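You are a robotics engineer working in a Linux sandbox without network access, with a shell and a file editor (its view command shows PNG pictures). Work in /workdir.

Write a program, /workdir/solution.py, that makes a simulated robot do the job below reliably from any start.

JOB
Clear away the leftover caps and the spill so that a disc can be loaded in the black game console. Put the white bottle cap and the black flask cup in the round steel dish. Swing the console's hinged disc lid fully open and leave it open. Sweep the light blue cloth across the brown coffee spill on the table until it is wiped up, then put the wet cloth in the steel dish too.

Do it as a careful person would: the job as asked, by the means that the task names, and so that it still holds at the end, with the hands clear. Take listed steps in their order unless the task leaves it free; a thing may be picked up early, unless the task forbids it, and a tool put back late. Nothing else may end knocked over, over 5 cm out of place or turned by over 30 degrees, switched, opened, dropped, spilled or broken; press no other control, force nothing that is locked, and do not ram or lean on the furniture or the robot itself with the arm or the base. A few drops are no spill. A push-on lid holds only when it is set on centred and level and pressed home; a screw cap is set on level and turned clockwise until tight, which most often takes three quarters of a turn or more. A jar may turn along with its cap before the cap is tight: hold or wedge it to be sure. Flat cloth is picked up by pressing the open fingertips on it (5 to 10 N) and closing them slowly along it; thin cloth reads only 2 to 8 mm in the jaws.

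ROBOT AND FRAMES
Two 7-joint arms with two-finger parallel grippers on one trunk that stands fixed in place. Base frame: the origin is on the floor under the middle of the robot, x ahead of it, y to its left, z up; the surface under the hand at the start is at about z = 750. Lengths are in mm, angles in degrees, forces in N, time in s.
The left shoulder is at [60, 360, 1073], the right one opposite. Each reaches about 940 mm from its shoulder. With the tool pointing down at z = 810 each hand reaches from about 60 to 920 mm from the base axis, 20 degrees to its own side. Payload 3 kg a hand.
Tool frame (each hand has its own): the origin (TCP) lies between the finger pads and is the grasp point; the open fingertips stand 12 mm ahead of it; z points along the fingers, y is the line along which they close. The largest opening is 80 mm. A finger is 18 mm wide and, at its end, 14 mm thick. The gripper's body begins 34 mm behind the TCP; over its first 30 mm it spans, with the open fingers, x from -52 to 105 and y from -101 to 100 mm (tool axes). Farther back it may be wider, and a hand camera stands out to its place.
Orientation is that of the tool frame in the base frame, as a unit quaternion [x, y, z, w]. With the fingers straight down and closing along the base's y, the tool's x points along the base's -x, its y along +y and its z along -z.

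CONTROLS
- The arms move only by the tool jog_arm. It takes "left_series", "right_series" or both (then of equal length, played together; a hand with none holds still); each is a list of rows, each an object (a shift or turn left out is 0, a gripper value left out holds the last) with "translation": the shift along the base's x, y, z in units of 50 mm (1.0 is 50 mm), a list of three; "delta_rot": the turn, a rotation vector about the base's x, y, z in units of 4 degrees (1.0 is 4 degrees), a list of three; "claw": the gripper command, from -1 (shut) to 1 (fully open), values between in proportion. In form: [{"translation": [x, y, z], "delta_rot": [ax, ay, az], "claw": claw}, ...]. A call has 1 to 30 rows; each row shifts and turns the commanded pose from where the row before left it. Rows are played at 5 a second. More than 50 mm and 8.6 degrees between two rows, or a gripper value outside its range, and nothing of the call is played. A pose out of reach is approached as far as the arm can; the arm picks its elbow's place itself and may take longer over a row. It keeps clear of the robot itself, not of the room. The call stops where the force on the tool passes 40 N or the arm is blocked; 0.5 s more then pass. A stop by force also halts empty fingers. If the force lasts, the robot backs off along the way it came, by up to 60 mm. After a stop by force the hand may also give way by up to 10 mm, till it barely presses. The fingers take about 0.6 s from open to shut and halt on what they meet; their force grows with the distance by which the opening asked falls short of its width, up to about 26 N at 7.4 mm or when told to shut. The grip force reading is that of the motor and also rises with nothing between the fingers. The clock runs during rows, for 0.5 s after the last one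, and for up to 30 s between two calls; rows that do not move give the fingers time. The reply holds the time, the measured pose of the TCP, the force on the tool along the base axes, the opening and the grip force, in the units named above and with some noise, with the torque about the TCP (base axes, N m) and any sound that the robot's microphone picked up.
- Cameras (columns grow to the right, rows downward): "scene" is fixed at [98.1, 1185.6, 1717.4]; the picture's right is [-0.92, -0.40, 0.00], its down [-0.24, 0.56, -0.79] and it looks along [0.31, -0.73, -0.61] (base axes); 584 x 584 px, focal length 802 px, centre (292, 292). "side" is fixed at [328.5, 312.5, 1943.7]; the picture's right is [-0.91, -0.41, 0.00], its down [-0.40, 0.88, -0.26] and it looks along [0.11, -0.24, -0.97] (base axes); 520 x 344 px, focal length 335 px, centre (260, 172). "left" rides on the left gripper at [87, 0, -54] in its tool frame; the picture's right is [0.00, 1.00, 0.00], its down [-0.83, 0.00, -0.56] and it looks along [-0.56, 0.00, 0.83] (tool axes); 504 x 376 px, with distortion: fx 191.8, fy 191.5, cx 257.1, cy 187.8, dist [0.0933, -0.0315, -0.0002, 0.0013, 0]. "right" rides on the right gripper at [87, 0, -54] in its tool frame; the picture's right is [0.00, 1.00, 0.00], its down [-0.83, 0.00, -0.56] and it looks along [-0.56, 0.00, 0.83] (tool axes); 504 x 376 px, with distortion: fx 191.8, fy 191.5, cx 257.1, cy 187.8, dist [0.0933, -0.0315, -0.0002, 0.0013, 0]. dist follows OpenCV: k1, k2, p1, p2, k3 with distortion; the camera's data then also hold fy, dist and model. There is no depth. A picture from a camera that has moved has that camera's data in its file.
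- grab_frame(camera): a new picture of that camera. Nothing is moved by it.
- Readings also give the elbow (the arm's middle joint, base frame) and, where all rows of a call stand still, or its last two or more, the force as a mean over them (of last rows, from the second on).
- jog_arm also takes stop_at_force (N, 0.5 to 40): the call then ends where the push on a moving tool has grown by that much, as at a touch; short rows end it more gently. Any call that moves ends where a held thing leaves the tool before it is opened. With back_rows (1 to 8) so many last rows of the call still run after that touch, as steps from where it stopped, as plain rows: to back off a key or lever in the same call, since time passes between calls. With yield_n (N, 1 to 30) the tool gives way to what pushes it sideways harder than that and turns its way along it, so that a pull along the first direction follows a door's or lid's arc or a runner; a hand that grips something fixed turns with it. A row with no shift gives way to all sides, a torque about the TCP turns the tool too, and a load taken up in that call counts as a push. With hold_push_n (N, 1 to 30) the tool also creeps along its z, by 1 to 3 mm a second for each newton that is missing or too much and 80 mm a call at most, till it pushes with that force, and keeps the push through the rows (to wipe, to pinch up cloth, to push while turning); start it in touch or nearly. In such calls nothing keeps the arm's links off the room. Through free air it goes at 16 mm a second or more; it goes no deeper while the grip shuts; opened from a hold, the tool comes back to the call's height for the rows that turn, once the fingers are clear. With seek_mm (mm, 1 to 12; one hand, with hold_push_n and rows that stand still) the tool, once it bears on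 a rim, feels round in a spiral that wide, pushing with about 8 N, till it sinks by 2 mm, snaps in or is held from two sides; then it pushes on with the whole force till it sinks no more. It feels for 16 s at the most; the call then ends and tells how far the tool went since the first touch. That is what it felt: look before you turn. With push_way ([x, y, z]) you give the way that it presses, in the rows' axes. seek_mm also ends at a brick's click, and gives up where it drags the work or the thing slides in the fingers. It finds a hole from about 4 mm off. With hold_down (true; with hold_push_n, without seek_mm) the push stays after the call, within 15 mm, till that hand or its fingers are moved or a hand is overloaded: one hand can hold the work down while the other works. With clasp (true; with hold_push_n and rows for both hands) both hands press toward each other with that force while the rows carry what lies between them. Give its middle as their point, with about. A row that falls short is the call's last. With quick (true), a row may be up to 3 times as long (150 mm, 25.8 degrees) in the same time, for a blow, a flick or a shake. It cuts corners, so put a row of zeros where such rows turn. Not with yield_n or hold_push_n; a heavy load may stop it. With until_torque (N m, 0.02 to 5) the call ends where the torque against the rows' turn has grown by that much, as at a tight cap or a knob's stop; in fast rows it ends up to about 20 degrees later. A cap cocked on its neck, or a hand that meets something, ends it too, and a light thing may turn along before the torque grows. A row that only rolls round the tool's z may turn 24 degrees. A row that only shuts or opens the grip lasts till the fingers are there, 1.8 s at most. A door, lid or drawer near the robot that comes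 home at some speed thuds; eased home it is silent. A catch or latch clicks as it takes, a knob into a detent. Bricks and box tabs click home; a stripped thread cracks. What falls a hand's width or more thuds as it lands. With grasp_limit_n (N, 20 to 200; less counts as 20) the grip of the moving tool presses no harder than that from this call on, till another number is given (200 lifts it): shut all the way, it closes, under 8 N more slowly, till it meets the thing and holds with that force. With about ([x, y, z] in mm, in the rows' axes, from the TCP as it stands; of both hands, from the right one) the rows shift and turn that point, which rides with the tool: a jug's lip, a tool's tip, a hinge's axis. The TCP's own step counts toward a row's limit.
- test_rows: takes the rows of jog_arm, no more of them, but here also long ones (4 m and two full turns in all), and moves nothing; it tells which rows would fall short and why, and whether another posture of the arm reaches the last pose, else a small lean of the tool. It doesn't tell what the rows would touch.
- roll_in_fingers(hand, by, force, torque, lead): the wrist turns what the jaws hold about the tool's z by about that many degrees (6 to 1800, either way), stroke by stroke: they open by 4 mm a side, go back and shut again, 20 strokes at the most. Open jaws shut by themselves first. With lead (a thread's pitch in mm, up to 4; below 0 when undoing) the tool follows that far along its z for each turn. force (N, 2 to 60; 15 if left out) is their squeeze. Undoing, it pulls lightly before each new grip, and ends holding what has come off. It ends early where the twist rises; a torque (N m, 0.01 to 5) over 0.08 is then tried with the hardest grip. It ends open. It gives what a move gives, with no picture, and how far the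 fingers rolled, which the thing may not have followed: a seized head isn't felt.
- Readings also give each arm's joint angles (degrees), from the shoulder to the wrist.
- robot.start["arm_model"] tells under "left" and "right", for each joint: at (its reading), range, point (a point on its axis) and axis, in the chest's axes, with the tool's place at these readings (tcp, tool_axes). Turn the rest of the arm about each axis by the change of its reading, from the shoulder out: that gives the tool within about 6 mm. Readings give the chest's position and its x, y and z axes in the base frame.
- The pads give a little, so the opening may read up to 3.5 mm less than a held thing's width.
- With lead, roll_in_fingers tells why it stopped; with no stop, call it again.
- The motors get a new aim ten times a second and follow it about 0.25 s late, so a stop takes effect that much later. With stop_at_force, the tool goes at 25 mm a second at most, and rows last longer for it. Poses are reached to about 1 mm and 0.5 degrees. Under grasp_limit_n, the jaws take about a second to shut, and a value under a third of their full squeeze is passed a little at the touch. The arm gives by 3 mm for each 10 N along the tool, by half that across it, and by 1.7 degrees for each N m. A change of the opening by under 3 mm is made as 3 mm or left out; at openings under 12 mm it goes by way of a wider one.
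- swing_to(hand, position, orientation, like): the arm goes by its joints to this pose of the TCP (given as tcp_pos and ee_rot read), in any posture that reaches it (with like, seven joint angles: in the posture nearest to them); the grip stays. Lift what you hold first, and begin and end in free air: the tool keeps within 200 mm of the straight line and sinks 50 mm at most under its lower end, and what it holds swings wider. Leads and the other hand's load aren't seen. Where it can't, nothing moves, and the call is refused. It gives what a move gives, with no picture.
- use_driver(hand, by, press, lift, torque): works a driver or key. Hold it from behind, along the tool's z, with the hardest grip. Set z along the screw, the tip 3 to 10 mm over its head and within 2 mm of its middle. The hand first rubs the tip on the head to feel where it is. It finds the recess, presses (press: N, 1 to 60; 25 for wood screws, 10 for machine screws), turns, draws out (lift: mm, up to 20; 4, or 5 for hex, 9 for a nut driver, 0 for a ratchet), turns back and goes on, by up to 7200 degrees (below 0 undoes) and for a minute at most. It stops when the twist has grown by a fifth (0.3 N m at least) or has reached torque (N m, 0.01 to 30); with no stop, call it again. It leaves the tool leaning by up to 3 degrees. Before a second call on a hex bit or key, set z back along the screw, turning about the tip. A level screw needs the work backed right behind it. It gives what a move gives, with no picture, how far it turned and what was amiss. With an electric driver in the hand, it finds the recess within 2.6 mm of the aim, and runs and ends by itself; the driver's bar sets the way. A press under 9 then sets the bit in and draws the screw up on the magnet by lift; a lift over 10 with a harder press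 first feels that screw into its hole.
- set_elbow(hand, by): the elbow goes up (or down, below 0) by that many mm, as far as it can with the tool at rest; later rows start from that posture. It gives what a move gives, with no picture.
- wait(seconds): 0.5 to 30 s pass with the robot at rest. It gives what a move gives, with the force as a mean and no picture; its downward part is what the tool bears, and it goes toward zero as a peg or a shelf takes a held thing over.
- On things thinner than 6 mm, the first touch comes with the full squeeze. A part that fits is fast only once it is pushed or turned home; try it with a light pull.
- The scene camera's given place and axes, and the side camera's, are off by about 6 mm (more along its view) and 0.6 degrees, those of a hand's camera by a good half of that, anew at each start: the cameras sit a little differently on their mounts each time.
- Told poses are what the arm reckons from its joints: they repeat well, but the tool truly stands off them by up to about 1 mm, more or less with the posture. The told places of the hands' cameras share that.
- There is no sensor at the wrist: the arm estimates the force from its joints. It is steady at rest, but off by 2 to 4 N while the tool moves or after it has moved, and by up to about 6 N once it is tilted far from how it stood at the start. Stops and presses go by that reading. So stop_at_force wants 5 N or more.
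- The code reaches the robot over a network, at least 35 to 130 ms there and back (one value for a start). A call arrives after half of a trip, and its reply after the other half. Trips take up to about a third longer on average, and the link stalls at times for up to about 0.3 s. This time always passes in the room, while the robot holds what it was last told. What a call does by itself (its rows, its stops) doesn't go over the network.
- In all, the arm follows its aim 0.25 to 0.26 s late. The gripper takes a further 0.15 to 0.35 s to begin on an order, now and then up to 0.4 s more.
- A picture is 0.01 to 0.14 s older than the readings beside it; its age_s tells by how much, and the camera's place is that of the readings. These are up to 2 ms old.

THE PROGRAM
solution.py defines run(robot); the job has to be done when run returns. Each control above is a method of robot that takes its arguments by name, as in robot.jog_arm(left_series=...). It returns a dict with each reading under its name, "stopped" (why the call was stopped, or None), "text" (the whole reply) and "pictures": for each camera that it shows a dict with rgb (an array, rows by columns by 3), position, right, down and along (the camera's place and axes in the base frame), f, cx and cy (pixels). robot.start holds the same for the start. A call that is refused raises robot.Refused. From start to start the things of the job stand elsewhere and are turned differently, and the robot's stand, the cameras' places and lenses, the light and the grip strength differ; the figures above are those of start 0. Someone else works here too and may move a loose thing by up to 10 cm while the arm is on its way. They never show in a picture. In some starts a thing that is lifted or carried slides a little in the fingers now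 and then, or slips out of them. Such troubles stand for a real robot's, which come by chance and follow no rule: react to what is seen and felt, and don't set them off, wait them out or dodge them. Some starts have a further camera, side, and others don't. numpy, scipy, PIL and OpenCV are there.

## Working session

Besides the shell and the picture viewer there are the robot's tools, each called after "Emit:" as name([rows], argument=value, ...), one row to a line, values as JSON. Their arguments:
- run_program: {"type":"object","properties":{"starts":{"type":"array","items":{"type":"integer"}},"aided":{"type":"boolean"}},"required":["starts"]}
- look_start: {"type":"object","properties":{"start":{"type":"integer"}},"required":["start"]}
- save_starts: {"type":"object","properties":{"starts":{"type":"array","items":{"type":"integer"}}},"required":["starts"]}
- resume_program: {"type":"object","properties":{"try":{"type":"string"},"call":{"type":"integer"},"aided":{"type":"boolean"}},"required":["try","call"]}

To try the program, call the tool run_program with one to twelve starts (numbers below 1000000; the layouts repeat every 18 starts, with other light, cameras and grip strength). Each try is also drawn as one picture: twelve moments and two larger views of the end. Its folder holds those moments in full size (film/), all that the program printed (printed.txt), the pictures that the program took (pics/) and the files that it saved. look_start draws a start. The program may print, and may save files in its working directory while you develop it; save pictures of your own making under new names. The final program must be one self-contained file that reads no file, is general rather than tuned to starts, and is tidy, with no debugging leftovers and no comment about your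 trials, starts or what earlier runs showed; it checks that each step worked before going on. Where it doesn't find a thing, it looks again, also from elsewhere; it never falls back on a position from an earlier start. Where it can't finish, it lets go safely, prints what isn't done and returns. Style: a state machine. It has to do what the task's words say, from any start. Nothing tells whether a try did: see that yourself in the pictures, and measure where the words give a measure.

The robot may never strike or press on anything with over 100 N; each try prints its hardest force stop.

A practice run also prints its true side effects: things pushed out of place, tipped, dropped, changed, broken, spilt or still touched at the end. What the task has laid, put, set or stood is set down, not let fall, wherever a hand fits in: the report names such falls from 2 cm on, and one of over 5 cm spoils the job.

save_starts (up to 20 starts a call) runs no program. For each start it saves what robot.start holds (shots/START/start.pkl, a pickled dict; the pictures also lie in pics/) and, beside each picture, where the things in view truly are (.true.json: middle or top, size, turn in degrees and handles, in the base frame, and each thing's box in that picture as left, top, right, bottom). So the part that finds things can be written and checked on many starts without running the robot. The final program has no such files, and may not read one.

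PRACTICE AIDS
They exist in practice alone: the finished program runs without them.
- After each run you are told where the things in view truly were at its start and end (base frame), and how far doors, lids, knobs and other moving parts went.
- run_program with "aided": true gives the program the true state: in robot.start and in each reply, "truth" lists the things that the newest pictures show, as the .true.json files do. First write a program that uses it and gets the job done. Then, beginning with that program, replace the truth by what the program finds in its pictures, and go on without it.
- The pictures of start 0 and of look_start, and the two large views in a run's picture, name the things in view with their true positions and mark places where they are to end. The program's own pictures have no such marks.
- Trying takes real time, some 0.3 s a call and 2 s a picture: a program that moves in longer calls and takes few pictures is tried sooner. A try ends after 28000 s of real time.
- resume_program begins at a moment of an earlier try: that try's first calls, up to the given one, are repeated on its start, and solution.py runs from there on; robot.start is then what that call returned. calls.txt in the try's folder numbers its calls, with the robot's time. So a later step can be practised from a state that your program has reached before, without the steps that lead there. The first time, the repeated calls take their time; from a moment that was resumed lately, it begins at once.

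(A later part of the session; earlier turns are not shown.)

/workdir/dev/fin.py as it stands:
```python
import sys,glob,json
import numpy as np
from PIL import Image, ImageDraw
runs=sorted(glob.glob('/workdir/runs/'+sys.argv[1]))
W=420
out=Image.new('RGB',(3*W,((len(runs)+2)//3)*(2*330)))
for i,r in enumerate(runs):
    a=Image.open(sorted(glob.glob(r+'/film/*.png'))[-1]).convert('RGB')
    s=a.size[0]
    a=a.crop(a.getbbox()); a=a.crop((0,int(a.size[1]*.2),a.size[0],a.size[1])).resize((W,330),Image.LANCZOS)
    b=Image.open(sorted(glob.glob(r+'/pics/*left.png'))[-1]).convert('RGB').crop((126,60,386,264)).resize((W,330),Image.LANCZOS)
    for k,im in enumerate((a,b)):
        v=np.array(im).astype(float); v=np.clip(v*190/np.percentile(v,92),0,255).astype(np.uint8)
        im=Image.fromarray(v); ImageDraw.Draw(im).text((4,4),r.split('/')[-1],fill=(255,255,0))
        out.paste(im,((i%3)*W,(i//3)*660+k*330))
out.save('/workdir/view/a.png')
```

Emit:
run_program(starts=[171,172,173,174,175,176])

```text
start 171: the program ran to its end; ended at 209 s after 108 calls; force stops 0; side effects: none; picture: runs/089_start171/film.png
truly, at the start (base frame, mm): bottle cap middle [750.0, 220.0, 819.0], turned -90.0 degrees; steel parts dish middle [353.0, -77.0, 771.0], turned 23.0 degrees; flask cup middle [820.0, 270.0, 844.0], turned -90.0 degrees; disc lid middle [796.0, 253.0, 809.0], turned to -0.0 degrees (shut 0.0, open 100.0); microfibre cloth middle [350.0, 478.0, 753.0], its own corners [[254.0, 561.0, 754.0], [266.0, 383.0, 753.0], [445.0, 395.0, 755.0], [434.0, 574.0, 753.0]], 100% lying open; hook pick middle [545.0, -5.0, 758.0], turned 1.0 degrees; cotton bud middle [520.0, 42.0, 752.0], turned 17.0 degrees; small glass dish middle [575.0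, -95.0, 767.0], turned -90.0 degrees; console power plug middle [657.0, 102.0, 779.0], turned -90.0 degrees; wooden toothpick middle [515.0, -52.0, 751.0], turned 13.0 degrees; console power button middle [722.0, 116.0, 807.0], slid to -0.0 (shut 0.0, open 2.0); console video plug middle [565.0, 297.0, 755.0], turned -140.0 degrees; torch button middle [495.0, 170.0, 770.0], slid to -0.0 (shut 0.0, open 2.0); console power cord middle [692.0, 46.0, 763.0]; pocket torch middle [495.0, 185.0, 760.0], turned -90.0 degrees
truly, at the end (base frame, mm): bottle cap middle [382.0, -37.0, 773.0], turned -53.0 degrees; steel parts dish middle [350.0, -73.0, 771.0], turned 24.0 degrees; flask cup middle [333.0, -55.0, 797.0], turned -134.0 degrees; disc lid middle [888.0, 255.0, 890.0], turned to 100.0 degrees (shut 0.0, open 100.0); microfibre cloth middle [379.0, -86.0, 795.0], its own corners [[364.0, -79.0, 767.0], [331.0, -81.0, 833.0], [360.0, -141.0, 797.0], [430.0, -98.0, 795.0]], 24% lying open; flowered mug middle [559.0, -570.0, 802.0], turned -131.0 degrees; torch button middle [495.0, 170.0, 770.0], slid to -0.0 (shut 0.0, open 2.0); pocket torch middle [495.0, 185.0, 760.0], turned -90.0 degrees; console video plug middle [565.0, 297.0, 755.0], turned -140.0 degrees; alcohol bottle middle [589.0, -306.0, 846.0], turned 161.0 degrees; cotton bud middle [520.0, 42.0, 752.0], turned 17.0 degrees; console power plug middle [656.0, 103.0, 779.0], turned -90.0 degrees; hook pick middle [545.0, -5.0, 758.0], turned 1.0 degrees; console power button middle [721.0, 117.0, 807.0], slid to -0.0 (shut 0.0, open 2.0)
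truly, parts that move: disc lid turns from 0 (shut) to 100 (open) degrees: -0 at the start, -0 to 100 on the way, 100 at the end; console power button slides from 0 (shut) to 2 (open) mm: -0 at the start, -0 to -0 on the way, -0 at the end; torch button slides from 0 (shut) to 2 (open) mm: -0 at the start, -0 to -0 on the way, -0 at the end; power strip switch turns from -12 (shut) to 12 (open) degrees: 12 at the start, 12 to 12 on the way, 12 at the end; blue case lid turns from 0 (shut) to 178 (open) degrees: -0 at the start, -0 to -0 on the way, -0 at the end; monitor power button slides from 0 (shut) to 2 (open) mm: -0 at the start, -0 to -0 on the way, -0 at the end; monitor screen turns from -3 (shut) to 12 (open) degrees: -0 at the start, -0 to -0 on the way, -0 at the end; disc spindle turns from 0 (shut) to 360 (open) degrees: 0 at the start, 0 to 0 on the way, 0 at the end
All done.

start 172: the program ran to its end; ended at 211 s after 105 calls; force stops 0; side effects: none; picture: runs/089_start172/film.png
truly, at the start (base frame, mm): bottle cap middle [800.0, 120.0, 819.0], turned -90.0 degrees; steel parts dish middle [390.0, -88.0, 771.0], turned 173.0 degrees; flask cup middle [870.0, 170.0, 844.0], turned -90.0 degrees; disc lid middle [846.0, 153.0, 809.0], turned to -0.0 degrees (shut 0.0, open 100.0); microfibre cloth middle [400.0, 378.0, 753.0], its own corners [[304.0, 461.0, 754.0], [316.0, 283.0, 753.0], [495.0, 295.0, 755.0], [484.0, 474.0, 753.0]], 100% lying open; alcohol bottle middle [730.0, -191.0, 846.0], turned 140.0 degrees; console video plug middle [615.0, 197.0, 755.0], turned -140.0 degrees; console power button middle [772.0, 16.0, 807.0], slid to -0.0 (shut 0.0, open 2.0); console power plug middle [707.0,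 2.0, 779.0], turned -90.0 degrees; hook pick middle [595.0, -105.0, 758.0], turned 1.0 degrees
truly, at the end (base frame, mm): bottle cap middle [419.0, -45.0, 773.0], turned -62.0 degrees; steel parts dish middle [387.0, -80.0, 771.0], turned 174.0 degrees; flask cup middle [370.0, -61.0, 797.0], turned -135.0 degrees; disc lid middle [940.0, 153.0, 890.0], turned to 100.0 degrees (shut 0.0, open 100.0); microfibre cloth middle [414.0, -94.0, 792.0], its own corners [[401.0, -103.0, 767.0], [378.0, -79.0, 839.0], [384.0, -148.0, 795.0], [456.0, -132.0, 793.0]], 25% lying open; flowered mug middle [609.0, -670.0, 802.0], turned -131.0 degrees; torch button middle [545.0, 70.0, 770.0], slid to -0.0 (shut 0.0, open 2.0); pocket torch middle [545.0, 85.0, 760.0], turned -90.0 degrees; console video plug middle [615.0, 197.0, 755.0], turned -140.0 degrees
truly, parts that move: disc lid turns from 0 (shut) to 100 (open) degrees: -0 at the start, -0 to 100 on the way, 100 at the end; console power button slides from 0 (shut) to 2 (open) mm: -0 at the start, -0 to -0 on the way, -0 at the end; torch button slides from 0 (shut) to 2 (open) mm: -0 at the start, -0 to -0 on the way, -0 at the end; power strip switch turns from -12 (shut) to 12 (open) degrees: 12 at the start, 12 to 12 on the way, 12 at the end; monitor power button slides from 0 (shut) to 2 (open) mm: -0 at the start, -0 to -0 on the way, -0 at the end; disc spindle turns from 0 (shut) to 360 (open) degrees: -0 at the start, -0 to -0 on the way, -0 at the end; right thumb stick turns from 0 (shut) to 20 (open) degrees: 0 at the start, 0 to 0 on the way, 0 at the end; number four button slides from 0 (shut) to 2 (open) mm: -0 at the start, -0 to -0 on the way, -0 at the end
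All done.

start 173: the program ran to its end; ended at 213 s after 108 calls; force stops 0; side effects: none; picture: runs/089_start173/film.png
truly, at the start (base frame, mm): bottle cap middle [750.0, 170.0, 819.0], turned -90.0 degrees; steel parts dish middle [357.0, -99.0, 771.0], turned -140.0 degrees; flask cup middle [820.0, 220.0, 844.0], turned -90.0 degrees; disc lid middle [796.0, 203.0, 809.0], turned to -0.0 degrees (shut 0.0, open 100.0); microfibre cloth middle [350.0, 428.0, 753.0], its own corners [[254.0, 511.0, 754.0], [266.0, 333.0, 753.0], [445.0, 345.0, 755.0], [434.0, 524.0, 753.0]], 100% lying open; alcohol bottle middle [685.0, -172.0, 846.0], turned -102.0 degrees; small glass dish middle [575.0, -145.0, 767.0], turned -90.0 degrees; hook pick middle [545.0, -55.0, 758.0], turned 1.0 degrees; wooden toothpick middle [515.0, -102.0, 751.0], turned 13.0 degrees; cotton bud middle [520.0, -8.0, 752.0], turned 17.0 degrees; console power plug middle [657.0, 52.0, 779.0], turned -90.0 degrees; console power button middle [722.0, 66.0, 807.0], slid to -0.0 (shut 0.0, open 2.0); console power cord middle [692.0, -4.0, 763.0]; power strip switch middle [772.0, -75.0, 783.0], turned to 12.0 degrees (shut -12.0, open 12.0)
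truly, at the end (base frame, mm): bottle cap middle [402.0, -75.0, 774.0], turned -89.0 degrees; steel parts dish middle [358.0, -91.0, 771.0], turned -141.0 degrees; flask cup middle [341.0, -73.0, 797.0], turned -137.0 degrees; disc lid middle [890.0, 203.0, 890.0], turned to 100.0 degrees (shut 0.0, open 100.0); microfibre cloth middle [385.0, -105.0, 795.0], its own corners [[371.0, -102.0, 766.0], [332.0, -97.0, 833.0], [389.0, -129.0, 766.0], [412.0, -161.0, 797.0]], 25% lying open; flowered mug middle [559.0, -620.0, 802.0], turned -132.0 degrees; torch button middle [495.0, 120.0, 770.0], slid to -0.0 (shut 0.0, open 2.0); pocket torch middle [495.0, 135.0, 760.0], turned -90.0 degrees; console video plug middle [565.0, 247.0, 755.0], turned -140.0 degrees
truly, parts that move: disc lid turns from 0 (shut) to 100 (open) degrees: -0 at the start, -0 to 100 on the way, 100 at the end; console power button slides from 0 (shut) to 2 (open) mm: -0 at the start, -0 to -0 on the way, -0 at the end; power strip switch turns from -12 (shut) to 12 (open) degrees: 12 at the start, 12 to 12 on the way, 12 at the end; torch button slides from 0 (shut) to 2 (open) mm: -0 at the start, -0 to -0 on the way, -0 at the end; monitor power button slides from 0 (shut) to 2 (open) mm: -0 at the start, -0 to -0 on the way, -0 at the end; disc spindle turns from 0 (shut) to 360 (open) degrees: -0 at the start, -0 to -0 on the way, -0 at the end; right thumb stick turns from 0 (shut) to 20 (open) degrees: 0 at the start, 0 to 0 on the way, 0 at the end; number four button slides from 0 (shut) to 2 (open) mm: -0 at the start, -0 to -0 on the way, -0 at the end
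All done.

start 174: the program ran to its end; ended at 231 s after 108 calls; force stops 0; side effects: none; picture: runs/089_start174/film.png
truly, at the start (base frame, mm): bottle cap middle [750.0, 170.0, 819.0], turned -90.0 degrees; steel parts dish middle [305.0, -27.0, 771.0], turned -156.0 degrees; flask cup middle [820.0, 220.0, 844.0], turned -90.0 degrees; disc lid middle [796.0, 203.0, 809.0], turned to -0.0 degrees (shut 0.0, open 100.0); microfibre cloth middle [350.0, 428.0, 753.0], its own corners [[254.0, 511.0, 754.0], [266.0, 333.0, 753.0], [445.0, 345.0, 755.0], [434.0, 524.0, 753.0]], 100% lying open
truly, at the end (base frame, mm): bottle cap middle [345.0, -8.0, 773.0], turned -93.0 degrees; steel parts dish middle [302.0, -21.0, 771.0], turned -154.0 degrees; flask cup middle [287.0, -1.0, 797.0], turned -137.0 degrees; disc lid middle [890.0, 203.0, 890.0], turned to 100.0 degrees (shut 0.0, open 100.0); microfibre cloth middle [308.0, -53.0, 788.0], its own corners [[359.0, -23.0, 767.0], [288.0, -40.0, 767.0], [334.0, -40.0, 767.0], [368.0, -85.0, 798.0]], 21% lying open; flowered mug middle [559.0, -620.0, 802.0], turned -132.0 degrees; torch button middle [495.0, 120.0, 770.0], slid to -0.0 (shut 0.0, open 2.0); pocket torch middle [495.0, 135.0, 760.0], turned -90.0 degrees; console video plug middle [565.0, 247.0, 755.0], turned -140.0 degrees; alcohol bottle middle [589.0, -279.0, 846.0], turned 42.0 degrees; cotton bud middle [520.0, -8.0, 752.0], turned 17.0 degrees
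truly, parts that move: disc lid turns from 0 (shut) to 100 (open) degrees: -0 at the start, -0 to 100 on the way, 100 at the end; console power button slides from 0 (shut) to 2 (open) mm: -0 at the start, -0 to -0 on the way, -0 at the end; torch button slides from 0 (shut) to 2 (open) mm: -0 at the start, -0 to -0 on the way, -0 at the end; power strip switch turns from -12 (shut) to 12 (open) degrees: 12 at the start, 12 to 12 on the way, 12 at the end; monitor power button slides from 0 (shut) to 2 (open) mm: -0 at the start, -0 to -0 on the way, -0 at the end; disc spindle turns from 0 (shut) to 360 (open) degrees: -0 at the start, -0 to -0 on the way, -0 at the end; number four button slides from 0 (shut) to 2 (open) mm: -0 at the start, -0 to -0 on the way, -0 at the end; number three button slides from 0 (shut) to 2 (open) mm: -0 at the start, -0 to -0 on the way, -0 at the end
All done.

start 175: the program ran to its end; ended at 250 s after 110 calls; force stops 0; side effects: none; picture: runs/089_start175/film.png
truly, at the start (base frame, mm): bottle cap middle [750.0, 120.0, 819.0], turned -90.0 degrees; steel parts dish middle [298.0, -150.0, 771.0], turned -36.0 degrees; flask cup middle [820.0, 170.0, 844.0], turned -90.0 degrees; disc lid middle [796.0, 153.0, 809.0], turned to -0.0 degrees (shut 0.0, open 100.0); microfibre cloth middle [350.0, 378.0, 753.0], its own corners [[254.0, 461.0, 754.0], [266.0, 283.0, 753.0], [445.0, 295.0, 755.0], [434.0, 474.0, 753.0]], 100% lying open; hook pick middle [545.0, -105.0, 758.0], turned 1.0 degrees; alcohol bottle middle [587.0, -309.0, 846.0], turned 147.0 degrees; wooden toothpick middle [515.0, -152.0, 751.0], turned 13.0 degrees; cotton bud middle [520.0, -58.0, 752.0], turned 17.0 degrees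; small glass dish middle [575.0, -195.0, 767.0], turned -90.0 degrees; torch button middle [495.0, 70.0, 770.0], slid to -0.0 (shut 0.0, open 2.0); console power plug middle [657.0, 2.0, 779.0], turned -90.0 degrees; pocket torch middle [495.0, 85.0, 760.0], turned -90.0 degrees; console power button middle [722.0, 16.0, 807.0], slid to -0.0 (shut 0.0, open 2.0); console power cord middle [692.0, -54.0, 763.0]
truly, at the end (base frame, mm): bottle cap middle [335.0, -147.0, 773.0], turned -105.0 degrees; steel parts dish middle [296.0, -144.0, 771.0], turned -37.0 degrees; flask cup middle [291.0, -120.0, 797.0], turned -145.0 degrees; disc lid middle [890.0, 153.0, 890.0], turned to 100.0 degrees (shut 0.0, open 100.0); microfibre cloth middle [279.0, -175.0, 787.0], its own corners [[316.0, -157.0, 774.0], [287.0, -160.0, 766.0], [326.0, -183.0, 767.0], [370.0, -162.0, 800.0]], 22% lying open; flowered mug middle [559.0, -670.0, 802.0], turned -131.0 degrees; torch button middle [495.0, 70.0, 770.0], slid to -0.0 (shut 0.0, open 2.0); console video plug middle [565.0, 197.0, 755.0], turned -140.0 degrees; pocket torch middle [495.0, 85.0, 760.0], turned -90.0 degrees; alcohol bottle middle [587.0, -309.0, 846.0], turned 147.0 degrees
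truly, parts that move: disc lid turns from 0 (shut) to 100 (open) degrees: -0 at the start, -0 to 100 on the way, 100 at the end; torch button slides from 0 (shut) to 2 (open) mm: -0 at the start, -0 to -0 on the way, -0 at the end; console power button slides from 0 (shut) to 2 (open) mm: -0 at the start, -0 to -0 on the way, -0 at the end; power strip switch turns from -12 (shut) to 12 (open) degrees: 12 at the start, 12 to 12 on the way, 12 at the end; monitor power button slides from 0 (shut) to 2 (open) mm: -0 at the start, -0 to -0 on the way, -0 at the end; disc spindle turns from 0 (shut) to 360 (open) degrees: -0 at the start, -0 to -0 on the way, -0 at the end; right thumb stick turns from 0 (shut) to 20 (open) degrees: 0 at the start, 0 to 0 on the way, 0 at the end; left thumb stick turns from 0 (shut) to 20 (open) degrees: 0 at the start, 0 to 0 on the way, 0 at the end
All done.

start 176: the program ran to its end; ended at 218 s after 108 calls; force stops 0; side effects: none; picture: runs/089_start176/film.png
truly, at the start (base frame, mm): bottle cap middle [750.0, 170.0, 819.0], turned -90.0 degrees; steel parts dish middle [308.0, 16.0, 771.0], turned -79.0 degrees; flask cup middle [820.0, 220.0, 844.0], turned -90.0 degrees; disc lid middle [796.0, 203.0, 809.0], turned to -0.0 degrees (shut 0.0, open 100.0); microfibre cloth middle [350.0, 428.0, 753.0], its own corners [[254.0, 511.0, 754.0], [266.0, 333.0, 753.0], [445.0, 345.0, 755.0], [434.0, 524.0, 753.0]], 100% lying open; right thumb stick middle [557.0, 641.0, 791.0], turned to 0.0 degrees (shut 0.0, open 20.0); video lead middle [662.0, 402.0, 754.0]; console video plug middle [565.0, 247.0, 755.0], turned -140.0 degrees; right stick dome middle [557.0, 641.0, 778.0], turned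 to -0.0 degrees (shut 0.0, open 20.0); number four button middle [532.0, 656.0, 779.0], slid to -0.0 (shut 0.0, open 2.0)
truly, at the end (base frame, mm): bottle cap middle [352.0, 31.0, 773.0], turned -105.0 degrees; steel parts dish middle [307.0, 17.0, 771.0], turned -79.0 degrees; flask cup middle [292.0, 38.0, 797.0], turned -130.0 degrees; disc lid middle [890.0, 203.0, 890.0], turned to 100.0 degrees (shut 0.0, open 100.0); microfibre cloth middle [311.0, -14.0, 792.0], its own corners [[345.0, 47.0, 788.0], [299.0, -1.0, 770.0], [350.0, 12.0, 767.0], [371.0, 34.0, 812.0]], 19% lying open; flowered mug middle [559.0, -620.0, 802.0], turned -131.0 degrees; torch button middle [495.0, 120.0, 770.0], slid to -0.0 (shut 0.0, open 2.0); pocket torch middle [495.0, 135.0, 760.0], turned -90.0 degrees; alcohol bottle middle [592.0, -353.0, 846.0], turned -153.0 degrees; console video plug middle [565.0, 247.0, 755.0], turned -140.0 degrees
truly, parts that move: disc lid turns from 0 (shut) to 100 (open) degrees: -0 at the start, -0 to 100 on the way, 100 at the end; right thumb stick turns from 0 (shut) to 20 (open) degrees: 0 at the start, 0 to 0 on the way, 0 at the end; right stick dome turns from 0 (shut) to 20 (open) degrees: -0 at the start, -0 to -0 on the way, -0 at the end; number four button slides from 0 (shut) to 2 (open) mm: -0 at the start, -0 to -0 on the way, -0 at the end; torch button slides from 0 (shut) to 2 (open) mm: -0 at the start, -0 to -0 on the way, -0 at the end; console power button slides from 0 (shut) to 2 (open) mm: -0 at the start, -0 to -0 on the way, -0 at the end; power strip switch turns from -12 (shut) to 12 (open) degrees: 12 at the start, 12 to 12 on the way, 12 at the end; monitor power button slides from 0 (shut) to 2 (open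) mm: -0 at the start, -0 to -0 on the way, -0 at the end
All done.
```

View /workdir/view/b.png

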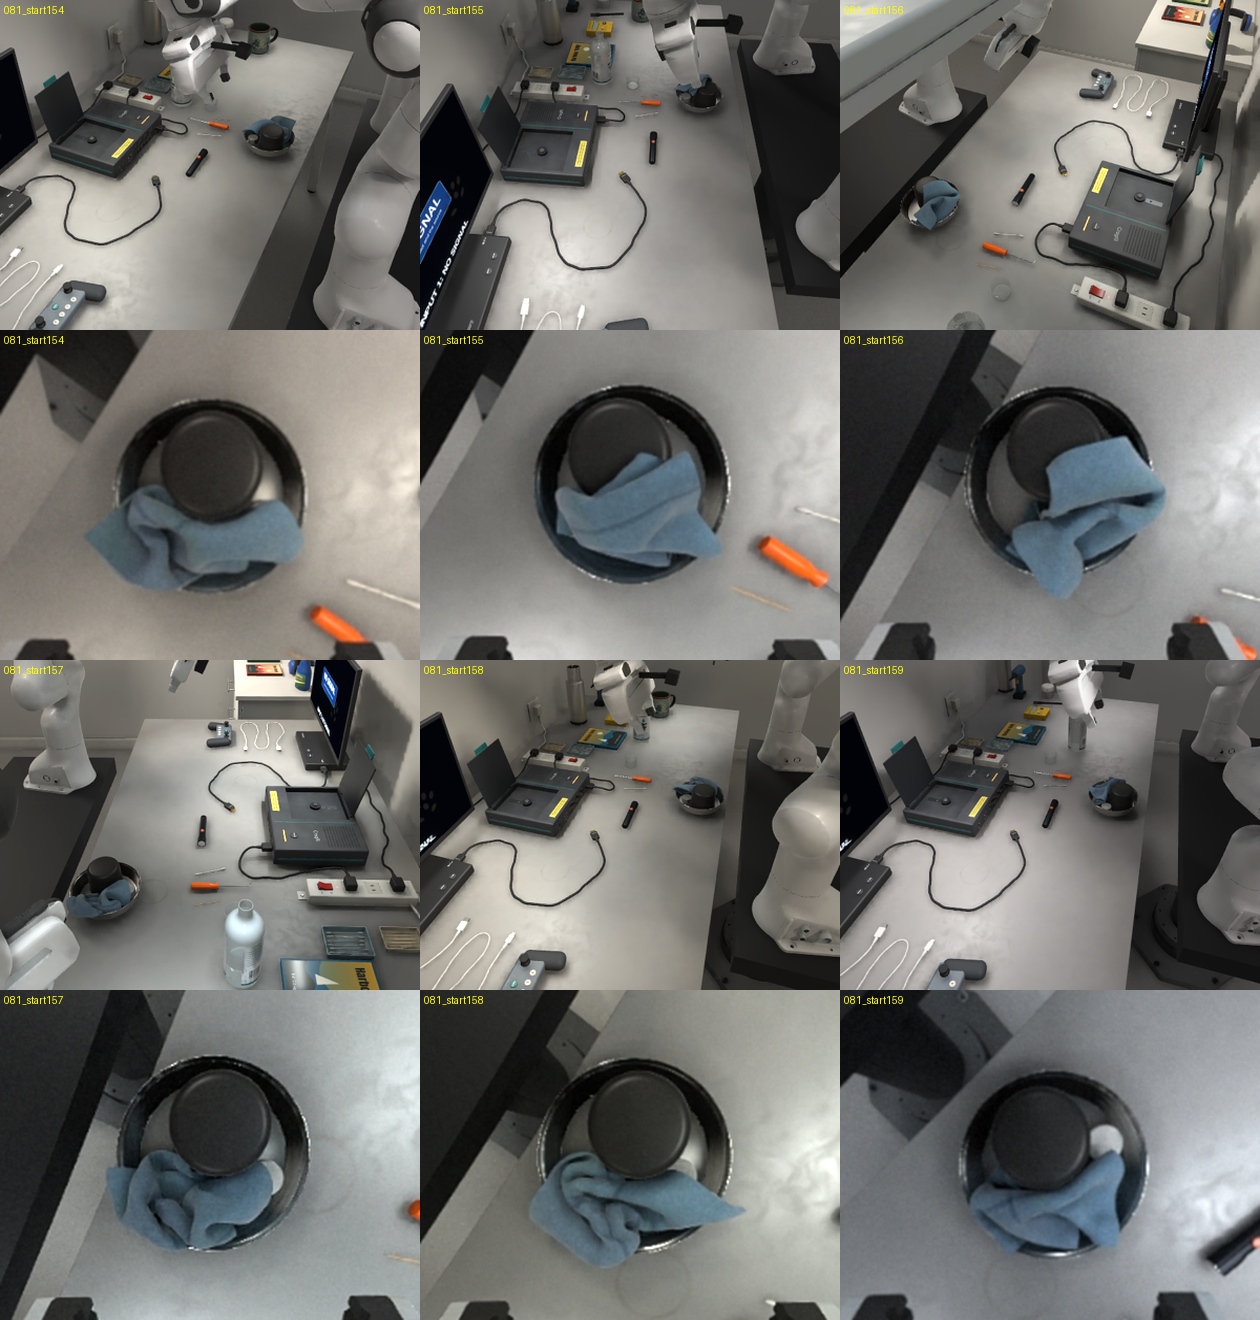

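View /workdir/view/a.png

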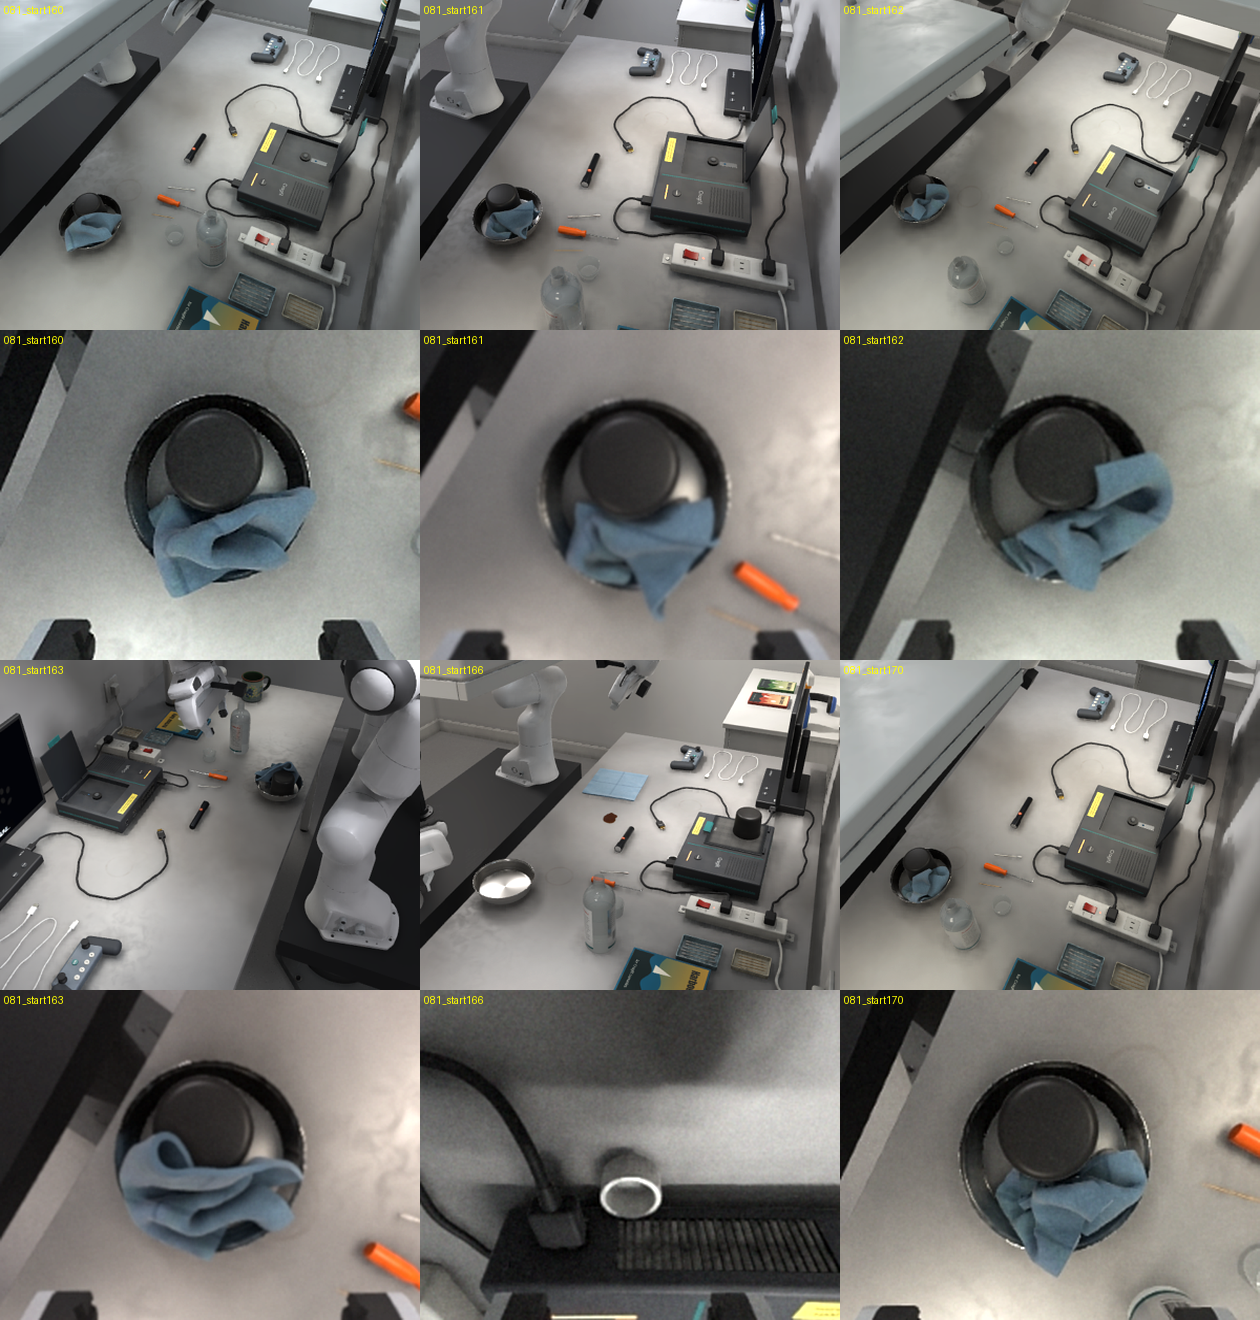

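```bash
cd /workdir && python3 dev/fin.py '089*' && cp view/a.png view/b.png
```

```text
(no output)
```

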